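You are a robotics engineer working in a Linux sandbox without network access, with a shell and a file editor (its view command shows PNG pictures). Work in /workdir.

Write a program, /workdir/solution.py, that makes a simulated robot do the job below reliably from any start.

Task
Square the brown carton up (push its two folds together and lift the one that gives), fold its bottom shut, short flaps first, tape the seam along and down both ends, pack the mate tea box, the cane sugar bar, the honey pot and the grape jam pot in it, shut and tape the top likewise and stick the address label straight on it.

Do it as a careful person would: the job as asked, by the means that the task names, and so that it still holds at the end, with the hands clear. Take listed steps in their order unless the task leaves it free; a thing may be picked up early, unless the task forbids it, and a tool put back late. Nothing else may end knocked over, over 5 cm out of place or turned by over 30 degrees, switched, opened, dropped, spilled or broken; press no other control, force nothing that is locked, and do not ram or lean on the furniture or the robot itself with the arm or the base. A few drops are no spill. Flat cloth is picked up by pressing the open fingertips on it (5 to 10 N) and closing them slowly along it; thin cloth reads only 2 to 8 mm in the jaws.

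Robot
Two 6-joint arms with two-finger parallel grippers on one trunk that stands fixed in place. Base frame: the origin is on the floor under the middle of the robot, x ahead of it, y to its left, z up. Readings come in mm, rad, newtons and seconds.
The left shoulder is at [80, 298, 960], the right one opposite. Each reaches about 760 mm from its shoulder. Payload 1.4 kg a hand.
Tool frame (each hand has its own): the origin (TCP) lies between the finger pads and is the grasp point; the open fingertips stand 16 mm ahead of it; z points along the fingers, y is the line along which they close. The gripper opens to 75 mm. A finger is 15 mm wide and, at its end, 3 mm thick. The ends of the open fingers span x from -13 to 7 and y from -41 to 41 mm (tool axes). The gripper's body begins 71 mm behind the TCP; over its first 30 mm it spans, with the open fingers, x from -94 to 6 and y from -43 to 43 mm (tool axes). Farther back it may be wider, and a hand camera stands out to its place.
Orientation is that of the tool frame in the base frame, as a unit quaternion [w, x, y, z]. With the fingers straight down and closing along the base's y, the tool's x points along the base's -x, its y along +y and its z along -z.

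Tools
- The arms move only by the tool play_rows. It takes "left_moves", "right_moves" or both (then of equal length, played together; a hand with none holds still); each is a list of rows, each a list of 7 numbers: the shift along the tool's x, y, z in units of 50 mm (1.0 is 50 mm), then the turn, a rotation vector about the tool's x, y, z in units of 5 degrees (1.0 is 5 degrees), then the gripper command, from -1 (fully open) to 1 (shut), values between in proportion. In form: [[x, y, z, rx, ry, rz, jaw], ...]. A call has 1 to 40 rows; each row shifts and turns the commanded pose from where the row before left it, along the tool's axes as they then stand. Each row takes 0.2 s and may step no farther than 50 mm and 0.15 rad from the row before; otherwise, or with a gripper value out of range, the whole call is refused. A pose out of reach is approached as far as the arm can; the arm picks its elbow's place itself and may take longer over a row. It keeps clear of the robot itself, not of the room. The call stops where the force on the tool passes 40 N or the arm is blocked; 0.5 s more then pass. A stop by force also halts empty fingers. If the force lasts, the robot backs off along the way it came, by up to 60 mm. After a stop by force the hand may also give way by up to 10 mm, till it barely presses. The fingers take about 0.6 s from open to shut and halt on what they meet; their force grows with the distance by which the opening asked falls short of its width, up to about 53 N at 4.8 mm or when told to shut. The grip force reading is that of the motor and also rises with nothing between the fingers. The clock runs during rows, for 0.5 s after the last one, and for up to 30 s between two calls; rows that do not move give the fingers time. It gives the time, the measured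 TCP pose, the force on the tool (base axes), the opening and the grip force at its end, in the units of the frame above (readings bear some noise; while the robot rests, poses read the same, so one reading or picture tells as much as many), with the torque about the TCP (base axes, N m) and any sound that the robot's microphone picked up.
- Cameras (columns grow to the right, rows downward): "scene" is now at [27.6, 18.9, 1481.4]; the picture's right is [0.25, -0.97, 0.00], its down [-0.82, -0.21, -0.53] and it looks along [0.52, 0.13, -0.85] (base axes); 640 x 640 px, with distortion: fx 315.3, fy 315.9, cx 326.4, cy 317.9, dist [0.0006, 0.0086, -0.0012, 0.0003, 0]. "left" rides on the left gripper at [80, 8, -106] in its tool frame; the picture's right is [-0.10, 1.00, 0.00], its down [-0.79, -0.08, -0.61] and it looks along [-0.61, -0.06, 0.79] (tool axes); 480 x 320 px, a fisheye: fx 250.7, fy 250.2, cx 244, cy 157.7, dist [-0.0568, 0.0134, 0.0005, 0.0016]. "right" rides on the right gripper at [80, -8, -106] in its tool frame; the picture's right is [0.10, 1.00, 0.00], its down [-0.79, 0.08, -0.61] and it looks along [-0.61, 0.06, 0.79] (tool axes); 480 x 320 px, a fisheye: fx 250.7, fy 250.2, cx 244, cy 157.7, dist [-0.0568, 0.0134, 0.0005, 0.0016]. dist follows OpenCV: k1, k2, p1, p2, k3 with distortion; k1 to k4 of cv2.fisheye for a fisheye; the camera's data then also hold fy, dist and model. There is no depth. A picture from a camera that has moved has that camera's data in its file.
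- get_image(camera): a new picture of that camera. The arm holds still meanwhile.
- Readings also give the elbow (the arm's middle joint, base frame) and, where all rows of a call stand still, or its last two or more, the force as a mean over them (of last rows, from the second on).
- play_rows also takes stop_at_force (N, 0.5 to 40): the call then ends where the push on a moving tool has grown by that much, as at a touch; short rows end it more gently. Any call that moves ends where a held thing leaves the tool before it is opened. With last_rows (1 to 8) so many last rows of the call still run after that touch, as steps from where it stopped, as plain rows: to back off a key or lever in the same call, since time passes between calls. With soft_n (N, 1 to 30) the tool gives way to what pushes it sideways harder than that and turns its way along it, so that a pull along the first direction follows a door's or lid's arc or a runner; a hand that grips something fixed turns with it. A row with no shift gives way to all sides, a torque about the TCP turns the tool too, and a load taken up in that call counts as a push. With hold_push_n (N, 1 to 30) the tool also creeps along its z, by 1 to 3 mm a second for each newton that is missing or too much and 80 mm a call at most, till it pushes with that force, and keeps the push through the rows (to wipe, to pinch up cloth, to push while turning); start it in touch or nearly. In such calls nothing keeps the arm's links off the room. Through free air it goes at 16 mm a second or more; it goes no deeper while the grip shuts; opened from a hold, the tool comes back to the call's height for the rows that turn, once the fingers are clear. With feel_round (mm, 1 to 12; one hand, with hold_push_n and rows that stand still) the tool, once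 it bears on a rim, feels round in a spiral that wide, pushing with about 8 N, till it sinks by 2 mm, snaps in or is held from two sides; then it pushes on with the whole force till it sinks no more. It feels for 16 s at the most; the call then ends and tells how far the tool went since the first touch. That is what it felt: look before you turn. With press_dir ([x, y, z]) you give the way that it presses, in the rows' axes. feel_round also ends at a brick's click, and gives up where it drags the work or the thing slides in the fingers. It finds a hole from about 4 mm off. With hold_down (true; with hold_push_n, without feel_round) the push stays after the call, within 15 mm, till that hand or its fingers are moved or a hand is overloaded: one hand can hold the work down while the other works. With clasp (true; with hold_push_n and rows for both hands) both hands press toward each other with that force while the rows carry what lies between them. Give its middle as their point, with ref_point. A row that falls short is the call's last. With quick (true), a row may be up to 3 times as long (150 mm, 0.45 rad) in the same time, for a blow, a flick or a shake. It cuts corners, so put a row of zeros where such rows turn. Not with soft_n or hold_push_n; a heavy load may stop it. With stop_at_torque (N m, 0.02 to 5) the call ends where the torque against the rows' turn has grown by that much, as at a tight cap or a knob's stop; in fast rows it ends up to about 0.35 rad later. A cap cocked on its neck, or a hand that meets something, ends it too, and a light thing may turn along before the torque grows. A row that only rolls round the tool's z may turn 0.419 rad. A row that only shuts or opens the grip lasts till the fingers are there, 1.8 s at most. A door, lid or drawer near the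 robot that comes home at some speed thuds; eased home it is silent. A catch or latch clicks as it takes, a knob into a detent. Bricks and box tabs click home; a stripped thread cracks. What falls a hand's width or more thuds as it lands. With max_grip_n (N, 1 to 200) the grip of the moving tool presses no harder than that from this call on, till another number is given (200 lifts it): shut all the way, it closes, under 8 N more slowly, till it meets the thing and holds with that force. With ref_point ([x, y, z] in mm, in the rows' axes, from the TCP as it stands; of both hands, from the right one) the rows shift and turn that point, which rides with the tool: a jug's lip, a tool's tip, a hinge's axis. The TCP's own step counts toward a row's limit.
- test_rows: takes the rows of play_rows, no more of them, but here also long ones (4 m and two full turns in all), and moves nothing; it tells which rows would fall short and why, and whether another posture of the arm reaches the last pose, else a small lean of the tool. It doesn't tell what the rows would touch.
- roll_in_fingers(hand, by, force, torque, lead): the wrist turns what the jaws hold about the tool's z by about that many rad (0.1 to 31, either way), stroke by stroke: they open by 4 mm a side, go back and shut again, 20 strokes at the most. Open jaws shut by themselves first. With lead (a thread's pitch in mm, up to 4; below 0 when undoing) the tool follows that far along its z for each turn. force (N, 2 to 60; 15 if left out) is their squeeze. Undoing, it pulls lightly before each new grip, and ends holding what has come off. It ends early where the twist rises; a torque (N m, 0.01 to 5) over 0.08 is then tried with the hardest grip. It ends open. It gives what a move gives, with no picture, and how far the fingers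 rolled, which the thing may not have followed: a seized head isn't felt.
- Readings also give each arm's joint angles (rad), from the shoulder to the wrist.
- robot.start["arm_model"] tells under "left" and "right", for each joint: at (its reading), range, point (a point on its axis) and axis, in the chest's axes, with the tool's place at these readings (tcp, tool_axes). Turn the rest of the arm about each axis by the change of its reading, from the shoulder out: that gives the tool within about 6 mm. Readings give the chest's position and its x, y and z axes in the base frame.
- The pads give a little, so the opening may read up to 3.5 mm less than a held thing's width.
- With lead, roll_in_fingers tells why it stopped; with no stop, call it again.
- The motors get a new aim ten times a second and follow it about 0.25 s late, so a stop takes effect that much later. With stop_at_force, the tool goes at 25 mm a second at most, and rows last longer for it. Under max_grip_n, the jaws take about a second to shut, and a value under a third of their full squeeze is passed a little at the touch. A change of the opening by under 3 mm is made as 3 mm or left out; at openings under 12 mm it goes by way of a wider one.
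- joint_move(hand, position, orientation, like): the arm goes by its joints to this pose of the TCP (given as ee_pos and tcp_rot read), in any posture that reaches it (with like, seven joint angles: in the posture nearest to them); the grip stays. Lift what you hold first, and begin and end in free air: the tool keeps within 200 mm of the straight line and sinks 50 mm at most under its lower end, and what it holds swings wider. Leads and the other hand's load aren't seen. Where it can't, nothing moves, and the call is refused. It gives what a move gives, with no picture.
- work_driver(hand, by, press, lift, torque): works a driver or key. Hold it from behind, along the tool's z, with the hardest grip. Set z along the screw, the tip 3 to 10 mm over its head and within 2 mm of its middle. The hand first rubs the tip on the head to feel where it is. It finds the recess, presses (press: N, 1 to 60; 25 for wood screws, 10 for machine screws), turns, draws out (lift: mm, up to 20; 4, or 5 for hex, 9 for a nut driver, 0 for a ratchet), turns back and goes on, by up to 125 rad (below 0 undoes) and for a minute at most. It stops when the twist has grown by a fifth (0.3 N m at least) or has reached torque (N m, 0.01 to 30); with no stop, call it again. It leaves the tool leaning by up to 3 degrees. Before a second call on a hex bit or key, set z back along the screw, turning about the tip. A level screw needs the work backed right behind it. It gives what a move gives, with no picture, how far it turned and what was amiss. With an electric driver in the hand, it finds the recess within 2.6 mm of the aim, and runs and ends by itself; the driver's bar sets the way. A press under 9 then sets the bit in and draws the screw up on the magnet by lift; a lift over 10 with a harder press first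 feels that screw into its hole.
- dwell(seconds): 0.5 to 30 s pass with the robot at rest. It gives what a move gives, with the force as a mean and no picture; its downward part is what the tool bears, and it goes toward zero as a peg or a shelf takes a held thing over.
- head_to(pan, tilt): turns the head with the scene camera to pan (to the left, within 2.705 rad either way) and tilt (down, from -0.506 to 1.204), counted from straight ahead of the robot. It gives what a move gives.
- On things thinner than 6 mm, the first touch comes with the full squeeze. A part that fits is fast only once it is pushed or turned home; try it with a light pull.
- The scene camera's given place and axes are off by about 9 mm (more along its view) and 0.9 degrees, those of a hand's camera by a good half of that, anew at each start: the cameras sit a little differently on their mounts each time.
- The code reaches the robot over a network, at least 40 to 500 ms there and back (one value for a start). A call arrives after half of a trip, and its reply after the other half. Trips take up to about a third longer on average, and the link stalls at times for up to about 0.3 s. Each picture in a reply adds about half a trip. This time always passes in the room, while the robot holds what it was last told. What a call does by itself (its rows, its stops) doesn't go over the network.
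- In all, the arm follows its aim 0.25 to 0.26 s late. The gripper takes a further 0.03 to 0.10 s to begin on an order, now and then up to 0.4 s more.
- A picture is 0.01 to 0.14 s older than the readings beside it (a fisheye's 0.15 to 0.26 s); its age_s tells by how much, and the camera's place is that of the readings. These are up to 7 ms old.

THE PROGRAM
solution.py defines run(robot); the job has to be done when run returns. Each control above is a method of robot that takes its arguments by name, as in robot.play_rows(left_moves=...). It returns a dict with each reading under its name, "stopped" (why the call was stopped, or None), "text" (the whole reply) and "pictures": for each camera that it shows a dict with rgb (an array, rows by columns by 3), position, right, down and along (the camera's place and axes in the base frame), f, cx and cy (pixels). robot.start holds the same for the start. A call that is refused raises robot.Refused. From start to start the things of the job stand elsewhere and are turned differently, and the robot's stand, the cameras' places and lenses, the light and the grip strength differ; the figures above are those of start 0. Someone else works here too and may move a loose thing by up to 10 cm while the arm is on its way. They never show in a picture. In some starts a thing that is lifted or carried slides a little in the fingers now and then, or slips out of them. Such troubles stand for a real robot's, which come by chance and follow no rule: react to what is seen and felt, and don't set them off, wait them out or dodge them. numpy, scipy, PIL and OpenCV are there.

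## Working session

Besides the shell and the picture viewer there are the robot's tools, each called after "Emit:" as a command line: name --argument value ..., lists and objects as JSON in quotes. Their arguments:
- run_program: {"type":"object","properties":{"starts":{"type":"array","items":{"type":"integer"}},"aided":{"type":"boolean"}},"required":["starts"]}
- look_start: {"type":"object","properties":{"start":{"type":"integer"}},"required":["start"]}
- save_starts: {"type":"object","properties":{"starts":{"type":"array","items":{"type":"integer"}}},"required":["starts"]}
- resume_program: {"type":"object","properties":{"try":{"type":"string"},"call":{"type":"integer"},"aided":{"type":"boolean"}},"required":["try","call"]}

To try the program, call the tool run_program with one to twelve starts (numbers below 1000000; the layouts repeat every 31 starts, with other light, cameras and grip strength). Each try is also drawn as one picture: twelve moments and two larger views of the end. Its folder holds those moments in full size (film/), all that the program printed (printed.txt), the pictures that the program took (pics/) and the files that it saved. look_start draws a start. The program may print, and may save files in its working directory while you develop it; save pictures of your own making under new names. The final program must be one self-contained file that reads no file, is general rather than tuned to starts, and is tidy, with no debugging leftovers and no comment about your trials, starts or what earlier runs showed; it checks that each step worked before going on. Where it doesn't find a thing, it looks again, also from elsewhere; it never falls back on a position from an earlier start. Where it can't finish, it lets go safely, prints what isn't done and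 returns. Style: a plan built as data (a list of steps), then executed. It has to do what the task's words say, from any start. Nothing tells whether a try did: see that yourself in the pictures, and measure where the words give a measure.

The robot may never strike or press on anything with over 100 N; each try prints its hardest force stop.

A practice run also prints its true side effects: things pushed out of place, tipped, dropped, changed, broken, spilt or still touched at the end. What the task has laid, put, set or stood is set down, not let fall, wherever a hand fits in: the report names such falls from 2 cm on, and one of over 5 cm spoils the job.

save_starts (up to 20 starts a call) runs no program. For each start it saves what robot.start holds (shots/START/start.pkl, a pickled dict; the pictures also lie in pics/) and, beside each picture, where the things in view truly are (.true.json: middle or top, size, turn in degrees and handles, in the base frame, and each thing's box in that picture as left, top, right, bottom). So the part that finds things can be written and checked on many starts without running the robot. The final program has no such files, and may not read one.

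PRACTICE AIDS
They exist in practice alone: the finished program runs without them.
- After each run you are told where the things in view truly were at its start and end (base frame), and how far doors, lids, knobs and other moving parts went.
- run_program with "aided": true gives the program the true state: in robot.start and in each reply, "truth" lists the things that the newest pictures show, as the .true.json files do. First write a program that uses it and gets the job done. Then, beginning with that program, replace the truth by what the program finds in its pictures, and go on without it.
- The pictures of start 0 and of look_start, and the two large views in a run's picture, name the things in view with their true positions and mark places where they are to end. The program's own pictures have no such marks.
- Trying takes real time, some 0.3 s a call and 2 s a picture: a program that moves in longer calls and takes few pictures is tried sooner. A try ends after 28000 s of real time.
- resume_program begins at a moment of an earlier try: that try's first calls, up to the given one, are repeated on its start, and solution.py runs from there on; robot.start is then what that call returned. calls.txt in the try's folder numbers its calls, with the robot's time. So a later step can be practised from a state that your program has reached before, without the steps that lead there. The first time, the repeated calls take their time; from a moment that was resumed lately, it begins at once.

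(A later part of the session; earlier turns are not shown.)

```bash
cd /workdir; cat src/60_plans.py
```

```text
# ---------------------------------------------------------------- ways of handling the carton

FLOOR = [Box((750, 0, TABLE - 40), (940, 1500, 80), work=TIPS)]
UNKNOWN_ROOM = [Box((750, 0, TABLE), (940, 1500, 160)), Box((900, 0, 870), (440, 1000, 280))]


def effort(paths):
    return sum(path.strain + path.cost for path in paths)


def easiest(paths):
    return min(((effort([path]), path) for path in paths), key=lambda plan: plan[0])


def tight(gap, roomy=25):
    """The strain of a carried thing that passes another at this distance."""
    return strain(90, gap, roomy)


def vantage_path(hand, mount, spot, obstacles):
    """A posture from which the hand's camera, at its place and attitude on the hand, looks down on a spot."""
    sight, (head, tilt) = mount[1][:, 2], grid(range(-180, 180, 20), (0, 15, 30))
    axes = pointing(head, tilt) @ from_rotvec(unit(np.cross(sight, Z)) * np.arccos(sight[2]))
    return Path(hand, [(vec(*spot, TABLE) - axes @ sight * 330, axes, obstacles, tilt / 30)], FULL_OPENING, mount[0])


def hands_for(first, second):
    """Which of two places each hand takes: the left one takes that which lies farther to the left."""
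    return dict(zip(HANDS, (0, 1) if first[1] > second[1] else (1, 0)))


def pinch_station(carton, index, obstacles, tilts, places, away=0, skip=(), ways=(0.5,)):
    """The station of a hand that pinches an upper flap, or that stands `away` from it, ready to slide on."""
    tilt, roll, place, way = grid(tilts, (0, 180), places, ways)
    hinge, along, normal = carton.flap(index, carton.upper[index])
    edge = np.cross(normal, along)
    axes = np.column_stack([edge, normal, along]) @ pointing(0, tilt, 0, roll)
    return (hinge + along * 50 + edge * place[:, None] + unit(along - (along + axes[:, :, 2]) * way[:, None]) * away, axes,
            obstacles + carton.boxes(skip=skip), abs(tilt) / 200 + abs(place) / 200)


def pinch_stations(cartons, index, obstacles, tilts, places, ways=(0.5,)):
    """Stations for a hand that slides on to an upper flap, holds it through these states and slides off it."""
    return [pinch_station(carton, index, obstacles, tilts, places, away, ways=ways)
            for carton, away in [(cartons[0], 52)] + [(carton, 0) for carton in cartons] + [(cartons[-1], 52)]]


def nudging_path(states, spot, inward, obstacles):
    """The shut fingertips come down beside the flat carton and push its edge through these states."""
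    tilt, lean, roll = grid(range(-15, 46, 15), range(-45, 46, 15), range(0, 360, 90))
    stations = []
    for carton, gap, high in [(states[0], 12, 80), (states[0], 12, 0), *[(state, 0, 0) for state in states], (states[-1], 12, 40)]:
        push = carton.axes @ inward
        axes, point = pointing(bearing(push), tilt, lean, roll), vec(*carton.place(*spot)[:2], TABLE + 2 + high) - push * gap
        stations.append((touching(point, -push, axes), axes, FLOOR + obstacles + carton.boxes(work=range(12), by=FINGERS),
                         abs(tilt - 10) / 40 + abs(lean) / 60))
    return *easiest(Path(hand, stations, rigid=True, roomy=12) for hand in HANDS), states


def nudging_plan(flat, things):
    """The push that brings the flat carton nearest to a place with room for the hands at both folds."""
    def poorness(carton):
        beside = carton.place(np.outer((-1, 1), (205, 240, 290)), vec(20, 60, 110))
        room = min((thing.distance(beside) - vec(20, 40, 55)).min() for thing in things)
        return (np.maximum(0, 1 - room / 30) ** 2 * 3 + things.crowding(carton, 25, 90)
                + (wrap(bearing(carton.axes[:, 0]) + 82) / 25) ** 2 + (norm(carton.centre[:2] - vec(480, -20)) / 120) ** 2)

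    pushes = [(vec(x, 0, 126 * side), -Z * side) for x in (-160, -120, -80, 0, 80, 120, 160) for side in (1, -1)]
    pushes += [(vec(186 * side, 0, z), -X * side) for z in (-100, -35, 0, 35, 100) for side in (1, -1)]
    options, least = [], min(10, flat.room(things) - 2)
    for spot, inward in pushes:
        states = nudged(flat, spot, inward)
        for count, state in enumerate(states[1:], 2):
            if state.room(things) < least:
                break
            options.append((poorness(state), states[:count], spot, inward))
    options.sort(key=lambda option: option[0])
    return cheapest((nudging_path(*option[1:], things) for option in options), 5, 40)


SQUARING = (2, 2, 2, 24, 45, 62, 76, 90, 106, 85, 65, 50)


def squaring_paths(flat, obstacles):
    """The left hand stops the first fold while the right one lifts the second, with level fingertips, and pushes it over."""
    along, yaw = flat.axes[:, 0], bearing(flat.axes[:, 0])
    front = flat.wall(3)[0] - along * 8
    states = [lying(front, yaw, corner) for corner in np.maximum(SQUARING, flat.corner)]
    lean, roll, more = grid((-45, -30, -14, -7, 0, 7, 14, 30, 45), (90, 270), (-20, -10, 0, 10))
    dislike = abs(lean) / 100 + abs(more) / 20
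    options = []
    for offset in (0, -30, 30):
        stations = {hand: [] for hand in HANDS}
        for step, carton in enumerate(states):
            gap, high = {0: (20, 75), 1: (20, 0), len(states) - 1: (22, 12)}.get(step, (0, 0))
            aside, lower = carton.axes[:, 2] * offset + Z * high, 14 * min(1, carton.corner / 90) ** 2
            first = front - along * (LENGTH / 2 + 3 + 1.5 * high * (step > 0)) + aside
            second = carton.wall(0)[0] + carton.axes @ heading(carton.corner) * (WIDTH / 2 - lower) + aside + Z
            second += along * (gap + max(0, lower * np.cos(carton.corner * DEG)))
            panels = lying(front, yaw, min(carton.corner, 85)).boxes(work=range(12), by=FINGERS)
            stations["left"].append((first, pointing(yaw, 34 + more, lean, roll), FLOOR + obstacles + panels, dislike))
            stations["right"].append((second, pointing(yaw + 180, 30 - carton.corner / 12 + more, lean, roll),
                                      FLOOR + obstacles + carton.boxes(work=range(12), by=FINGERS),
                                      dislike + (lean / 11) ** 4 * (step < 4)))
        paths = {"left": Path("left", stations["left"], roomy=14, rigid=True)}
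        paths["right"] = Path("right", [(point, axes, near + [paths["left"].balls(2)], dislike)
                                        for point, axes, near, dislike in stations["right"]], roomy=14)
        options.append((effort(paths.values()) + abs(offset) / 100, paths))
    return *min(options, key=lambda option: option[0]), states


def carrying_path(tube, goal, obstacles, flaps, above):
    """One hand pinches one of these flaps and carries the carton to its goal."""
    states = carried(tube, goal.but(corner=tube.corner), above)
    options = []
    for index in flaps:
        places = range(-90, 91, 30) if index > 1 else (-50, -25, 0, 25, 50)
        stations = pinch_stations(states, index, FLOOR + obstacles, range(-90, 91, 10), places, (0.45, 0.95))
        options += [Path(hand, stations, 36, rigid=True, roomy=14) for hand in HANDS]
    cost, path = easiest(options)
    return cost + tight(min(carton.room(obstacles) for carton in states[2:]) + 3), path, states


def facing_flaps(carton, pair):
    """The short (0) or long (1) flap that each hand works on."""
    return {hand: 2 * pair + k for hand, k in hands_for(carton.wall(2 * pair)[0], carton.wall(2 * pair + 1)[0]).items()}


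def shaping_paths(states, obstacles):
    """Each hand pinches a short flap, and together they take the carton through these states."""
    flaps = facing_flaps(states[-1], 0)
    stations = {hand: pinch_stations(states, flaps[hand], FLOOR + obstacles, range(-60, 61, 15), (-48, -24, 0, 24, 48))
                for hand in HANDS}
    paths = pair_paths(stations, opening=36, rigid=True, roomy=16)
    return effort(paths.values()) + tight(min(carton.room(obstacles) for carton in states[1:]) + 3), paths, states


def clasping_paths(first, goal, obstacles):
    """Both hands press the pad of one finger on a long wall near its end, and swing the carton on to its end."""
    spot = vec(87 * goal.axes[2, 0], 0, -16)
    states, stations = tumbled(first, goal, spot, 68), {}
    slant, swing, roll, part = grid((40, 47, 54), range(-90, 1, 10), (90, 270), (0.7, 0.85, 1))
    stops = [(first, 35), (first, 12)] + [(state, 0) for state in states] + [(goal, 12), (goal, 35)]
    for hand, index in facing_flaps(goal, 1).items():
        stations[hand] = []
        for carton, gap in stops:
            middle, normal, _ = carton.wall(index)
            turn = crosswise(carton) * (swing + part * min(np.arccos(min(1, -carton.axes[2, 2])) / DEG, 68))[:, None]
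            axes = from_rotvec(turn * DEG) @ pointing(bearing(-normal), slant, 0, roll)
            inward = axes[:, :, 1] * -np.sign(axes[:, :, 1] @ normal)[:, None]
            point = middle + carton.axes @ spot + normal * (CARD / 2 + gap) + inward * FULL_OPENING / 2
            stations[hand].append((point, axes, FLOOR + obstacles + carton.boxes(work=[index], by=8), abs(slant - 50) / 30 + (1 - part) * 3))
    paths = pair_paths(stations, opening=FULL_OPENING, rigid=True, roomy=14, stride=50)
    return effort(paths.values()) + tight(min(carton.room(obstacles) for carton in states[1:]) + 3), paths, states


def quarter_turned(carton, x, y, yaw):
    """The carton at this place after a quarter turn that takes its upper side away from the robot."""
    across = crosswise(carton)
    return carton.but(centre=vec(x, y, 0), axes=rot_z(yaw + 90 - bearing(across)) @ from_rotvec(across * 90 * DEG) @ carton.axes).rested()


def upending_plan(carton, things):
    x, y, _ = carton.centre
    goals = [quarter_turned(carton, *place) for place in zip(*grid((x, x + 15, x + 30), (y, y - 30), (-25, -12, 0)))]
    goals.sort(key=lambda goal: things.crowding(goal, 50, 110) + norm((goal.centre - carton.centre)[:2]) / 100
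               + norm(crosswise(goal) - heading(78)))
    return cheapest((clasping_paths(carton, goal, things) for goal in goals), 3, 12)


def righting_path(first, goal, obstacles):
    """One hand pinches the uppermost flap of the carton that stands on its end, and rolls it on to its bottom."""
    index = int(first.axes[2, 0] < 0)
    states = tumbled(first, goal, (first.flap(index, 0)[0] - first.centre) @ first.axes, 36)
    states = [state.folded({index: np.interp(state.axes[2, 2], (0, 0.6, 0.9), (0, -20, 0))}) for state in states]
    stations = pinch_stations(states, index, FLOOR + obstacles, range(-90, 91, 10), (-50, -25, 0, 25, 50), (0.45, 0.95))
    cost, path = easiest(Path(hand, stations, 36, rigid=True, roomy=14) for hand in HANDS)
    return cost + tight(min(carton.room(obstacles) for carton in states[1:]) + 3), path, states


def righting_plan(carton, things):
    goals = [quarter_turned(carton, *place) for place in zip(*grid(range(440, 541, 20), range(-100, 61, 20), range(-75, -24, 10)))]
    goals.sort(key=lambda goal: things.crowding(goal, 50, 85) + norm((goal.centre - carton.centre)[:2]) / 200
               + crosswise(goal)[1] / 2)
    return cheapest((righting_path(carton, goal, things) for goal in goals), 3, 40)


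def slid(first, last):
    """The states of the standing carton as it slides from one place to another."""
    yaw, swing = bearing(first.axes[:, 0]), wrap(bearing(last.axes[:, 0]) - bearing(first.axes[:, 0]), 180)
    steps = int(max(abs(swing) / 18, norm(last.centre - first.centre) / 60, abs(last.corner - first.corner) / 22)) + 2
    return [first.but(centre=first.centre + (last.centre - first.centre) * vec(part, part, 0), axes=rot_z(yaw + swing * part),
                      corner=first.corner + (last.corner - first.corner) * part) for part in np.linspace(0, 1, steps)[1:]]


def short_flap_paths(carton, obstacles):
    """Both hands push the short flaps in, each with the pad of its outer finger, as far as the goods let them."""
    flaps, stations, deepest = facing_flaps(carton, 0), {}, 124 if carton.is_taped() else 135
    first = min(carton.upper[:2])
    stops = [(first, 100, 14), (first, 58, 12), *[(angle, 58, 2) for angle in np.linspace(first + 15, deepest, 9)],
             (90, 58, 2), (55, 58, 12), (55, 58, 50)]
    tilt, lean, roll = grid(range(-30, 41, 10), range(-30, 31, 10), (90, 270))
    for hand, index in flaps.items():
        inward = -carton.wall(index)[1]
        axes = pointing(bearing(inward), tilt, lean, roll)
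        aside = axes[:, :, 1] * np.sign(axes[:, :, 1] @ inward)[:, None] * 22 + carton.wall(3)[1] * 22
        stations[hand] = []
        for angle, out, gap in stops:
            now = carton.folded({0: angle, 1: angle})
            hinge, along, normal = now.flap(index, angle)
            stations[hand].append((hinge + along * out + normal * gap + aside, axes, obstacles + now.boxes(skip=[4 + index]),
                                   (lean / 20) ** 2 * 0.2 + ((tilt - angle / 4) / 20) ** 2 * 0.3))
    paths = pair_paths(stations, opening=44, roomy=25)
    for hand, path in paths.items():
        path.pushing = np.array([loaded(hand, q, -carton.flap(flaps[hand], angle)[2] * (1.5 + angle / 55) * (gap < 5))
                                 for q, (angle, _, gap) in zip(path.q, stops)])
    return effort(paths.values()), paths


FIRST_FLAP = (0, 0, 15, 30, 42, 50, 60, 68)
SECOND_FLAP = ((0, 30, 0), (0, 8, 0), (3, 0, 4), (12, 0, 7), (25, 0, 7), (40, 0, 6), (55, 0, 6), (70, 0, 6), (85, 0, 6),
               (92, 0, 7))


def long_flap_paths(carton, obstacles):
    """One hand turns the first long flap while the other keeps both short ones down and then pushes the second."""
    turner, helper, first, second = "left", "right", 2, 3
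    away, level = carton.wall(second)[1], carton.folded({0: 90, 1: 90})
    begun = [angle * (angle > 8) for angle in carton.upper]
    lean, swing = grid((0, -8, -16), (-10, 0, 10))
    axes = pointing(bearing(-carton.axes[:, 0]) + swing, 46, lean, 180)
    point = carton.place(-63, -swing, HEIGHT / 2 - 10)
    bridge = Path(helper, [(point + away * aside + Z * high, axes, obstacles, abs(lean + 8) / 30 + abs(swing) / 15)
                           for aside, high in ((0, 110), (0, 35), (0, 0), (20, 0), (30, 110))], 10, rigid=True)
    stations = []
    for step, angle in enumerate(np.maximum(FIRST_FLAP, begun[first]), -1):
        near = [bridge.balls(3)] if step < 4 else []
        near += [level.folded({second: a}).boxes()[4 + second] for a in (20, 40, 60, 80)] * (step == 4)
        now = level.folded({first: angle, second: 90 if step > 4 else begun[second]})
        stations.append(pinch_station(now, first, obstacles + near, range(50, 81, 5), (-95, -85), 52 * (step < 0), [4 + first]))
    turn = Path(turner, stations, 6, rigid=True, roomy=10)
    tilt, lean, roll, place = grid((30, 45, 60), range(-45, 46, 15), range(0, 360, 45), range(-60, 61, 30))
    axes, stations = pointing(bearing(-away), tilt, lean, roll), []
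    stops = [(max(angle, begun[second]), gap, force) for angle, gap, force in SECOND_FLAP]
    for angle, gap, _ in stops:
        now = level.folded({first: 50, second: angle})
        hinge, along, normal = now.flap(second, angle)
        point = hinge + along * 62 + normal * (2 + gap) + carton.axes[:, 0] * place[:, None]
        stations.append((touching(point, normal, axes), axes, obstacles + [turn.balls(5)] + now.boxes(work=[4 + second]),
                         (lean / 30) ** 2 * 0.2 + ((tilt - 45) / 20) ** 2 * 0.3 + abs(place) / 200))
    push = Path(helper, stations, 0, rigid=True, roomy=10)
    push.stops = stops
    return effort([bridge, turn, push]), bridge, turn, push


def cheapest(options, good, tries=99):
    """The first plan that costs no more than `good`, else the best of those tried."""
    best = None
    for _, plan in zip(range(tries), options):
        best = plan if best is None or plan[0] < best[0] else best
        if best[0] <= good:
            break
    return best


def sound(plan, what):
    if plan[0] > 20:
        raise Trouble(f"there is no room or reach to {what}")
    return plan[1:]


def closing_places(things, lower):
    """Places where the flaps can be folded, the best first; `lower` is the angle of the flaps that the carton stands on."""
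    places = [standing(x, y, yaw, lower=[lower] * 4) for x, y, yaw in
              zip(*grid(range(430, 506, 15), range(-75, 46, 20), (-68, -76) if lower else (-64, -72)))]
    return sorted(places, key=lambda place: things.crowding(place, 50, 70) + norm(place.centre[:2] - vec(450, -15)) / 60
                  + place.axes[0, 0] * bool(lower))


def standing_path(tube, goal, obstacles, slope):
    """One hand scoops the lying tube's upper flap up till it lines up with the fingers, pinches it and stands the tube up."""
    def edge(carton):
        hinge, along, _ = carton.flap(2, 0)
        return hinge + along * FLAP

    lifted = pitched(tube, slope)
    states = carried(lifted, goal.but(corner=tube.corner))
    stations = pinch_stations(states, 2, FLOOR + obstacles, range(-70, 71, 10), range(-60, 61, 30))
    scoop = []
    for (point, axes, _, dislike), part, above in zip(stations[:1] + stations[1:2] * 3, (0, 0, 0, 0.4), (14, 14, 26, 26)):
        now = pitched(tube, slope * part)
        scoop.append((point + edge(now) - edge(lifted) + lifted.axes[:, 1] * above, axes,
                      FLOOR + obstacles + now.boxes(skip=[6]), dislike))
    cost, path = easiest(Path(hand, scoop + stations[1:], 56, rigid=True, roomy=14) for hand in HANDS)
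    return cost + slope / 20 + tight(min(carton.room(obstacles) for carton in states[2:]) + 3), path, states


def standing_plan(tube, things):
    """Stands the lying tube bottom up, if possible where its flaps can be folded."""
    goals = closing_places(things, 0)[:8:4]
    goals += [goals[0].but(axes=rot_z(bearing(tube.axes[:, 0])))]
    return cheapest((standing_path(tube, goal, things, slope) for goal in goals for slope in (20, 30, 40)), 3.5)
```

```bash
cd /workdir; cat src/70_job.py src/72_carton_steps.py src/80_plan.py
```

```text
# ---------------------------------------------------------------- keeping track of things

TABLE_SPOTS = np.column_stack(grid((420, 620), (-450, -150, 150, 450)))


class Job:
    """The robot, and what it knows of the things on the table."""

    def __init__(self, arms, eyes):
        self.arms, self.eyes = arms, eyes
        self.poses, self.table, self.carton, self.guesses = {}, None, None, []
        self.gun_home = self.gun_ready = self.label_on = None
        self.packed, self.attempt = [], 0

    def around(self, *skip):
        skip += tuple(load.name for load in self.arms.load.values() if load)
        return Bench({name: pose for name, pose in self.poses.items() if name not in skip}, *self.table)

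    def everything(self, *skip):
        return FLOOR + self.around(*skip) + self.carton.boxes() if self.carton else UNKNOWN_ROOM

    def park(self):
        for hand in sorted(HANDS, key=lambda hand: -self.arms.tip(hand)[2]):
            self.arms.park(hand, self.everything())

    def expect(self, *states):
        """Notes how the carton should stand after the next move, and how else it may."""
        self.guesses = [*states, self.carton]

    def look_at_carton(self):
        self.carton = (self.guesses or [self.carton])[0]
        self.park()
        self.carton, self.guesses = self.eyes.carton(self.guesses or [self.carton]), []
        return self.carton

    def views(self, near):
        """Pictures of the table: from the head, and then from above its parts, beginning at `near`."""
        self.park()
        yield self.eyes.look()
        for spot in sorted([near, *TABLE_SPOTS], key=lambda spot: norm(spot - near)):
            cost, path = easiest(vantage_path(hand, self.eyes.mounts[hand], spot, self.everything())
                                 for hand in HANDS if not self.arms.load[hand])
            if cost < 10:
                self.arms.begin({path.hand: path.q[0]}, self.everything(), FULL_OPENING)
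                yield self.eyes.look(path.hand)

    def locate(self, name):
        for view in self.views(self.poses.get(name, vec(500, 0))[:2]):
            sights = find_things(view, [name], self.carton, self.poses)
            if sights:
                self.poses |= sights
                return sights[name]
        raise Trouble(f"the {name} is nowhere to be seen")

    def confirm(self, name, hand, within):
        """Finds a thing's pose more exactly from the hand that is about to take it."""
        pose, shown = LOOKS[name].confirm(self.eyes.look(hand), self.poses[name])
        if shown < 0.4 or norm(pose[:2] - self.poses[name][:2]) > within:
            raise Trouble(f"the {name} is not where it was")
        self.poses[name] = pose


def survey(job):
    """Calibrates the arms and cameras on the things that lie about, and finds them all."""
    arms, eyes = job.arms, job.eyes

    def take_stock(view):
        sights = find_things(view, LOOKS)
        if "flat" not in sights:
            raise Trouble("the flat carton is not to be seen")
        x, y, yaw = sights["flat"] = right_way_round(view, sights["flat"])
        job.poses = {name: pose for name, pose in sights.items() if name != "flat"} | {"leaflet": find_leaflet(view)}
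        job.table, job.carton = find_table(view), lying(vec(x, y, 0) - heading(yaw) * WIDTH / 2, yaw, 2)
        return sights

    job.park()
    arms.call("head_to", pan=HEAD_PANS[job.attempt % len(HEAD_PANS)], tilt=HEAD_TILT)
    views = [eyes.raw("scene")]
    sights = take_stock(views[0])
    for hand in HANDS:
        for posture in SURVEY_POSTURES[hand]:
            arms.travel(hand, vec(*posture) * DEG, job.everything())
            views.append(eyes.raw(hand))
        arms.park(hand, job.everything())
    if eyes.calibrate(views, {name: sights[name] for name in LANDMARKS if name in sights}) < 0.3:
        raise Trouble("the cameras do not agree on where things are")
    for name in sorted(LOOKS.keys() - take_stock(eyes.look()).keys()):
        job.locate(name)
# ---------------------------------------------------------------- steps with the carton
# Every step looks at how things stand, does what is missing and checks it, so that it can be tried again.

LIFTER_HEIGHTS = (6, 7.5, 4.5, 9, 6)


def pinch(arms, *hands):
    arms.grip(0, *hands)
    if min(map(arms.opening, hands)) < 1:
        raise Trouble("the fingers missed the flap")


def touch_table(arms, goals):
    """Brings the fingertips down to postures at the table's top, slowly at the end."""
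    above, below = ({hand: backed(hand, q, Z * (TABLE + high - place_of(hand, q)[2])) for hand, q in goals.items()}
                    for high in (18, -1))
    arms.play(above, 12)
    arms.settle(above, 2.5)
    arms.play({hand: loaded(hand, q, -Z * 2) for hand, q in below.items()}, 4)


def shift_flat(job):
    """Pushes the flat carton about until both hands can get at its folds."""
    arms = job.arms
    for _ in range(6):
        if job.carton.corner > 35 or squaring_paths(job.carton, job.around())[0] < 5:
            return
        path, states = sound(nudging_plan(job.carton, job.around()), "shift the flat carton")
        hand = path.hand
        arms.begin({hand: path.q[0]}, job.everything(), 0)
        job.expect(states[-1])
        touch_table(arms, {hand: path.q[1]})
        arms.play({hand: [loaded(hand, backed(hand, q, -Z * 5), -Z * 2) for q in path.q[2:-1]]}, 10)
        arms.play({hand: path.q[-1]}, 12)
        job.look_at_carton()


def square_up(job):
    """One hand stops the first fold; the other lifts the second and pushes harder and harder, till the carton opens."""
    arms, flat = job.arms, job.carton
    if flat.corner > 35:
        return
    paths, states = sound(squaring_paths(flat, job.around()), "square the carton up")
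    stopper, lifter = "left", "right"

    def squeeze(step, force, pace=7):
        carton, q = states[step], paths[lifter].q[step]
        diagonal = unit(carton.axes @ (X * LENGTH + heading(carton.corner) * WIDTH))
        arms.play({stopper: loaded(stopper, paths[stopper].q[step], diagonal * vec(force, force, 0) - Z * (2 + force / 4)),
                   lifter: loaded(lifter, backed(lifter, q, Z * rise * (step < 3)), -diagonal * force)}, pace)
        return norm(arms.tip(stopper) - arms.tip(lifter))

    def gives(first):
        span = first
        for force in range(9, 24, 2):
            before, span = span, squeeze(3, force, 10)
            if before - span > 3.5 or first - span > 18:
                return True
        return False

    arms.begin({hand: path.q[0] for hand, path in paths.items()}, job.everything(), 0)
    job.expect(states[-1])
    touch_table(arms, {hand: path.q[1] for hand, path in paths.items()})
    height = arms.tip(lifter)[2] + LIFTER_HEIGHTS[job.attempt % len(LIFTER_HEIGHTS)]
    rise = height + 1 - place_of(lifter, paths[lifter].q[1])[2]
    for _ in range(3):
        squeeze(1, 0)
        squeeze(2, 1.5)
        if abs(height - arms.tip(lifter)[2]) < 1.2:
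            break
        rise += height - arms.tip(lifter)[2]
    if squeeze(2, 6) < LENGTH + WIDTH * np.cos(flat.corner * DEG) - 14:
        raise Trouble("a finger missed its fold")
    span = squeeze(3, 7)
    opened = flat.corner > 8 or gives(span)
    for step, force in enumerate((6, 5, 4, 4, 4, 1, 0, 0), 4) if opened else ((3, 3), (2, 0), (1, 0)):
        squeeze(step, force, 9)
    along = flat.axes[:, 0]
    arms.shift({stopper: Z * 70 - along * 20, lifter: Z * 70 + along * 15})
    if job.look_at_carton().corner <= 35:
        raise Trouble("the carton stayed flat")


def carry(job, path, states):
    """Follows a path that ends with one posture for each state of the carton and one for leaving it."""
    arms, hand = job.arms, path.hand
    arms.begin({hand: path.q[0]}, job.everything(), max(48, path.opening))
    job.expect(states[-1])
    arms.play({hand: path.q[1:-len(states)]}, 10)
    pinch(arms, hand)
    arms.play({hand: [loaded(hand, q, Z * 1.3) for q in path.q[-len(states):-2]]}, 12)
    arms.play({hand: loaded(hand, path.q[-2], -Z)}, 6)
    arms.relax(hand)
    arms.grip(40, hand)
    arms.play({hand: path.q[-1]}, 12)
    carton = job.look_at_carton()
    if carton.axes[:, 2] @ states[-1].axes[:, 2] < 0.9:
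        raise Trouble("the carton did not come along")


def stand_bottom_up(job):
    if job.carton.axes[2, 2] < 0.7:
        carry(job, *sound(standing_plan(job.carton, job.around()), "stand the carton up"))


def true_up(job):
    """Card springs back, so the corners are bent well past square before the carton is left square."""
    arms, tube, things = job.arms, job.carton, job.around()
    if abs(tube.corner - 90) < (10 if job.attempt else 5):
        return

    def through(place, swing):
        bent = place.but(corner=152, axes=rot_z(swing) @ goal.axes)
        return shaping_paths([tube] + slid(tube, bent) + slid(bent, goal.but(corner=86)), things)

    goal, = sound(closing_place(job), "fold the flaps")
    plans = (through(place, swing) for place in (goal, tube) for swing in (-40, -55, -25))
    paths, states = sound(cheapest(plans, 4), "true the carton up")
    arms.begin({hand: paths[hand].q[0] for hand in HANDS}, job.everything(), 44)
    job.expect(states[-1])
    arms.play({hand: paths[hand].q[1] for hand in HANDS}, 12)
    pinch(arms, *HANDS)
    for step in range(2, len(states) + 1):
        arms.play({hand: paths[hand].q[step] for hand in HANDS}, 12)
    arms.relax(*HANDS)
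    arms.grip(40, *HANDS)
    arms.play({hand: paths[hand].q[-1] for hand in HANDS}, 12)
    if abs(job.look_at_carton().corner - 90) >= 10:
        raise Trouble("the carton is not square")


def awkwardness(job, place):
    """How hard it is at this place to fold the flaps, and to pack the goods that are still to go in."""
    things = job.around()
    packing = [packing_path(name, vec(480, 380 * SIDE[hand], 0), place, [])[0]
               for name, hand in (("tea", "left"), ("jam", "right")) if name not in job.packed and place.is_taped()]
    return max([long_flap_paths(place, FLOOR + things)[0], *packing]) + things.crowding(place, 25, 55)


def closing_place(job):
    places = closing_places(job.around(), 90 * job.carton.is_taped())
    return cheapest(((awkwardness(job, place), place) for place in places), 4, 12)


def slide_to(job, goal):
    carry(job, *sound(carrying_path(job.carton, goal, job.around(), [2, 3], 0), "slide the carton"))


def bring_within_reach(job):
    """Slides the open carton to where it can be packed and shut."""
    job.carton = job.carton.facing()
    here = awkwardness(job, job.carton) if job.carton.seam_gap() > 64 else 0
    if here > 4.5:
        there, place = closing_place(job)
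        if there < here - 2:
            slide_to(job, place)


def fold_short_flaps(job):
    arms, carton = job.arms, job.carton
    if min(carton.upper[:2]) > 60 or max(carton.upper[2:]) > 25:
        return
    paths, = sound(short_flap_paths(carton, FLOOR + job.around()), "fold the short flaps")
    arms.begin({hand: paths[hand].q[0] for hand in HANDS}, job.everything(), 44)
    job.expect(carton.folded({0: 78, 1: 78}))
    arms.play({hand: paths[hand].pushing[1:-3] for hand in HANDS}, 10)
    arms.play({hand: paths[hand].q[-3:] for hand in HANDS}, 12)
    if min(job.look_at_carton().upper[:2]) <= 60:
        raise Trouble("a short flap stands open")


def fold_long_flaps(job):
    """Folds both long flaps in so far that they spring back no wider than a hand can span."""
    arms, carton = job.arms, job.carton
    if carton.seam_gap() <= 64:
        return
    bridge, turn, push = sound(long_flap_paths(carton, FLOOR + job.around()), "fold the long flaps")
    away, bridged = carton.wall(3)[1], max(carton.upper[2:]) < 25

    def turning(step, force=vec(0, 0, -6)):
        return loaded("left", turn.q[step + 1], force)

    arms.begin({"left": turn.q[0]}, job.everything(), 44)
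    job.expect(carton.folded({0: 87, 1: 87, 2: 40, 3: 48}))
    arms.play({"left": turn.q[1]}, 12)
    pinch(arms, "left")
    if bridged:
        arms.travel("right", bridge.q[0], job.everything(), 10)
        arms.play({"right": [bridge.q[1]] + [loaded("right", q, -Z * 4, vec(-45, 0, -30)) for q in bridge.q[2:4]]}, 10)
    arms.play({"left": [turning(step) for step in range(4)]}, 8)
    if bridged:
        arms.play({"right": bridge.q[4]}, 12)
    arms.play({"left": turning(4)}, 8)
    job.carton = carton.folded({0: 90, 1: 90, 2: 50})
    arms.travel("right", push.q[0], job.everything(), 0)
    arms.play({"right": push.q[1]}, 10)
    pushes = [loaded("right", q, -carton.flap(3, max(0, angle - 15 * (angle < 80)))[2] * force)
              for q, (angle, _, force) in zip(push.q, push.stops)]
    holds = [turning(4, away * 0.6 * force * np.cos(angle * DEG) - Z * 6) for angle, _, force in push.stops]
    arms.play({"right": pushes[2:], "left": holds[2:]}, 8)
    arms.play({"left": [turning(5, -Z * 3), turning(6, -Z * 3)]}, 8)
    arms.play({"left": turn.q[6:3:-1]}, 8)
    arms.play({"right": [push.q[7], push.q[6], backed("right", push.q[5], Z * 20), backed("right", push.q[5], Z * 70)]}, 10)
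    arms.relax("left")
    arms.grip(26, "left")
    arms.shift({"left": carton.flap(2, 42)[1] * 15 - arms.pose("left")[1][:, 2] * 40 + Z * 15})
    if job.look_at_carton().seam_gap() > 64:
        raise Trouble("a long flap stands open")


def upend(job):
    """Both hands clasp the carton that stands bottom up, and swing it on to its end."""
    arms = job.arms
    if job.carton.axes[2, 2] > -0.7:
        return
    paths, states = sound(upending_plan(job.carton, job.around()), "turn the carton over")
    walls, trim, pads = facing_flaps(states[-1], 1), dict.fromkeys(HANDS, vec(0, 0, 0)), {}
    for hand, wall in walls.items():
        pads[hand] = TIP + Y * FULL_OPENING / 2 * np.sign(forward(hand, paths[hand].q[2])[1][:, 1] @ states[0].wall(wall)[1])

    def clasp(step, force, lift):
        """Soft wrists buckle under a hard squeeze, so it is light and the hands are kept opposite each other."""
        goals = {hand: paths[hand].q[step + 2] for hand in HANDS}
        normals = {hand: states[step].wall(walls[hand])[1] for hand in HANDS}
        arms.play({hand: loaded(hand, backed(hand, q, trim[hand]), Z * lift - normals[hand] * force, pads[hand])
                   for hand, q in goals.items()}, 10)
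        for hand, q in goals.items():
            miss = place_of(hand, q) - arms.tip(hand)
            trim[hand] = trim[hand] + (miss - normals[hand] * (miss @ normals[hand])) * 0.4 * (lift > 0)
        if norm(arms.tip("left", pads["left"]) - arms.tip("right", pads["right"])) < WIDTH - 10:
            raise Trouble("the carton slipped from between the hands")

    arms.begin({hand: paths[hand].q[0] for hand in HANDS}, job.everything(), FULL_OPENING)
    job.expect(states[-1])
    arms.play({hand: paths[hand].q[1] for hand in HANDS}, 12)
    arms.settle({hand: paths[hand].q[1] for hand in HANDS}, 2.5)
    last = len(states) - 1
    lifting = [(step, 5.5, 0.65 * (step < 7)) for step in range(1, last)]
    for stage in [(0, 1, 0), (0, 5.5, 0), *lifting, (last, 5.5, -1), (last, 0, 0)]:
        clasp(*stage)
    arms.play({hand: paths[hand].q[-2:] for hand in HANDS}, 12)
    if job.look_at_carton().axes[2, 2] < -0.7:
        raise Trouble("the carton fell back")


def set_on_bottom(job):
    if job.carton.axes[2, 2] < 0.7:
        carry(job, *sound(righting_plan(job.carton, job.around()), "set the carton on its bottom"))
# ---------------------------------------------------------------- the plan
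# Each stage is a list of steps. After a trouble the hands are freed, and the stage is gone through anew.

SHUTTING = [bring_within_reach, fold_short_flaps, fold_long_flaps]
TAPING = [turn_for_taping, ready_gun, tape_seam]
PLAN = [("find the things", [survey]),
        ("lay the tape gun ready", [turn_gun]),
        ("make room for the work", [clear_away]),
        ("square the carton up", [shift_flat, square_up, stand_bottom_up, true_up]),
        ("fold the bottom shut", SHUTTING),
        ("tape the bottom", TAPING + [note_bottom_taped]),
        ("turn the carton over", [put_gun_aside, upend, set_on_bottom]),
        *[("pack the " + name, [bring_within_reach, partial(pack, name=name)]) for name in GOODS],
        ("fold the top shut", SHUTTING),
        ("tape the top", TAPING),
        ("put the tape gun back", [put_gun_aside, put_gun_back]),
        ("stick the label on", [stick_label, smooth_label])]
ATTEMPTS = 5


def draw_off(job, hand):
    """Takes a hand off whatever it was at; it keeps hold of a load."""
    arms, load = job.arms, job.arms.load[hand]
    if load and not load.is_held(arms.opening(hand)):
        job.poses[load.name], arms.load[hand] = vec(*arms.tip(hand)[:2], 0), None
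    if arms.is_parked(hand):
        return
    arms.relax(hand)
    if arms.load[hand]:
        arms.shift({hand: Z * np.clip(TABLE + 300 - arms.tip(hand, load.centre)[2], 0, 200)})
    else:
        opening = arms.opening(hand)
        arms.grip(min(opening + 30 * (opening > 1), FULL_OPENING), hand, max_grip_n=200)
        arms.shift({hand: Z * 35 - arms.pose(hand)[1][:, 2] * 50})


def free_hands(job):
    """Takes the hands off their work, puts back what they hold and parks them."""
    arms = job.arms
    for hand in sorted(HANDS, key=lambda hand: not arms.load[hand]):
        draw_off(job, hand)
    for hand, load in list(arms.load.items()):
        if isinstance(load, GunGrip):
            lay_gun(job, job.gun_home if job.gun_ready is None else job.gun_ready)
        elif load:
            set_down(job, hand, load.way_back)
    job.park()


def take_stock_again(job):
    if job.carton and job.label_on is None:
        job.look_at_carton()
        job.poses |= find_things(job.eyes.look(), job.poses, job.carton, job.poses)


def succeeds(job, steps, what):
    try:
        for step in steps:
            step(job)
    except Trouble as trouble:
        print(f"Trouble in trying to {what}: {trouble}.")
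        return False
    return True


def run(robot):
    arms = Arms(robot)
    job = Job(arms, Eyes(arms))
    for number, (what, steps) in enumerate(PLAN):
        for job.attempt in range(ATTEMPTS):
            if succeeds(job, [free_hands, take_stock_again] * bool(job.attempt) + steps, what):
                break
        else:
            succeeds(job, [free_hands], "free the hands")
            print("Not done:", "; ".join(what for what, _ in PLAN[number:]) + ".")
            return
    print("The carton is packed, taped and labelled.")
```

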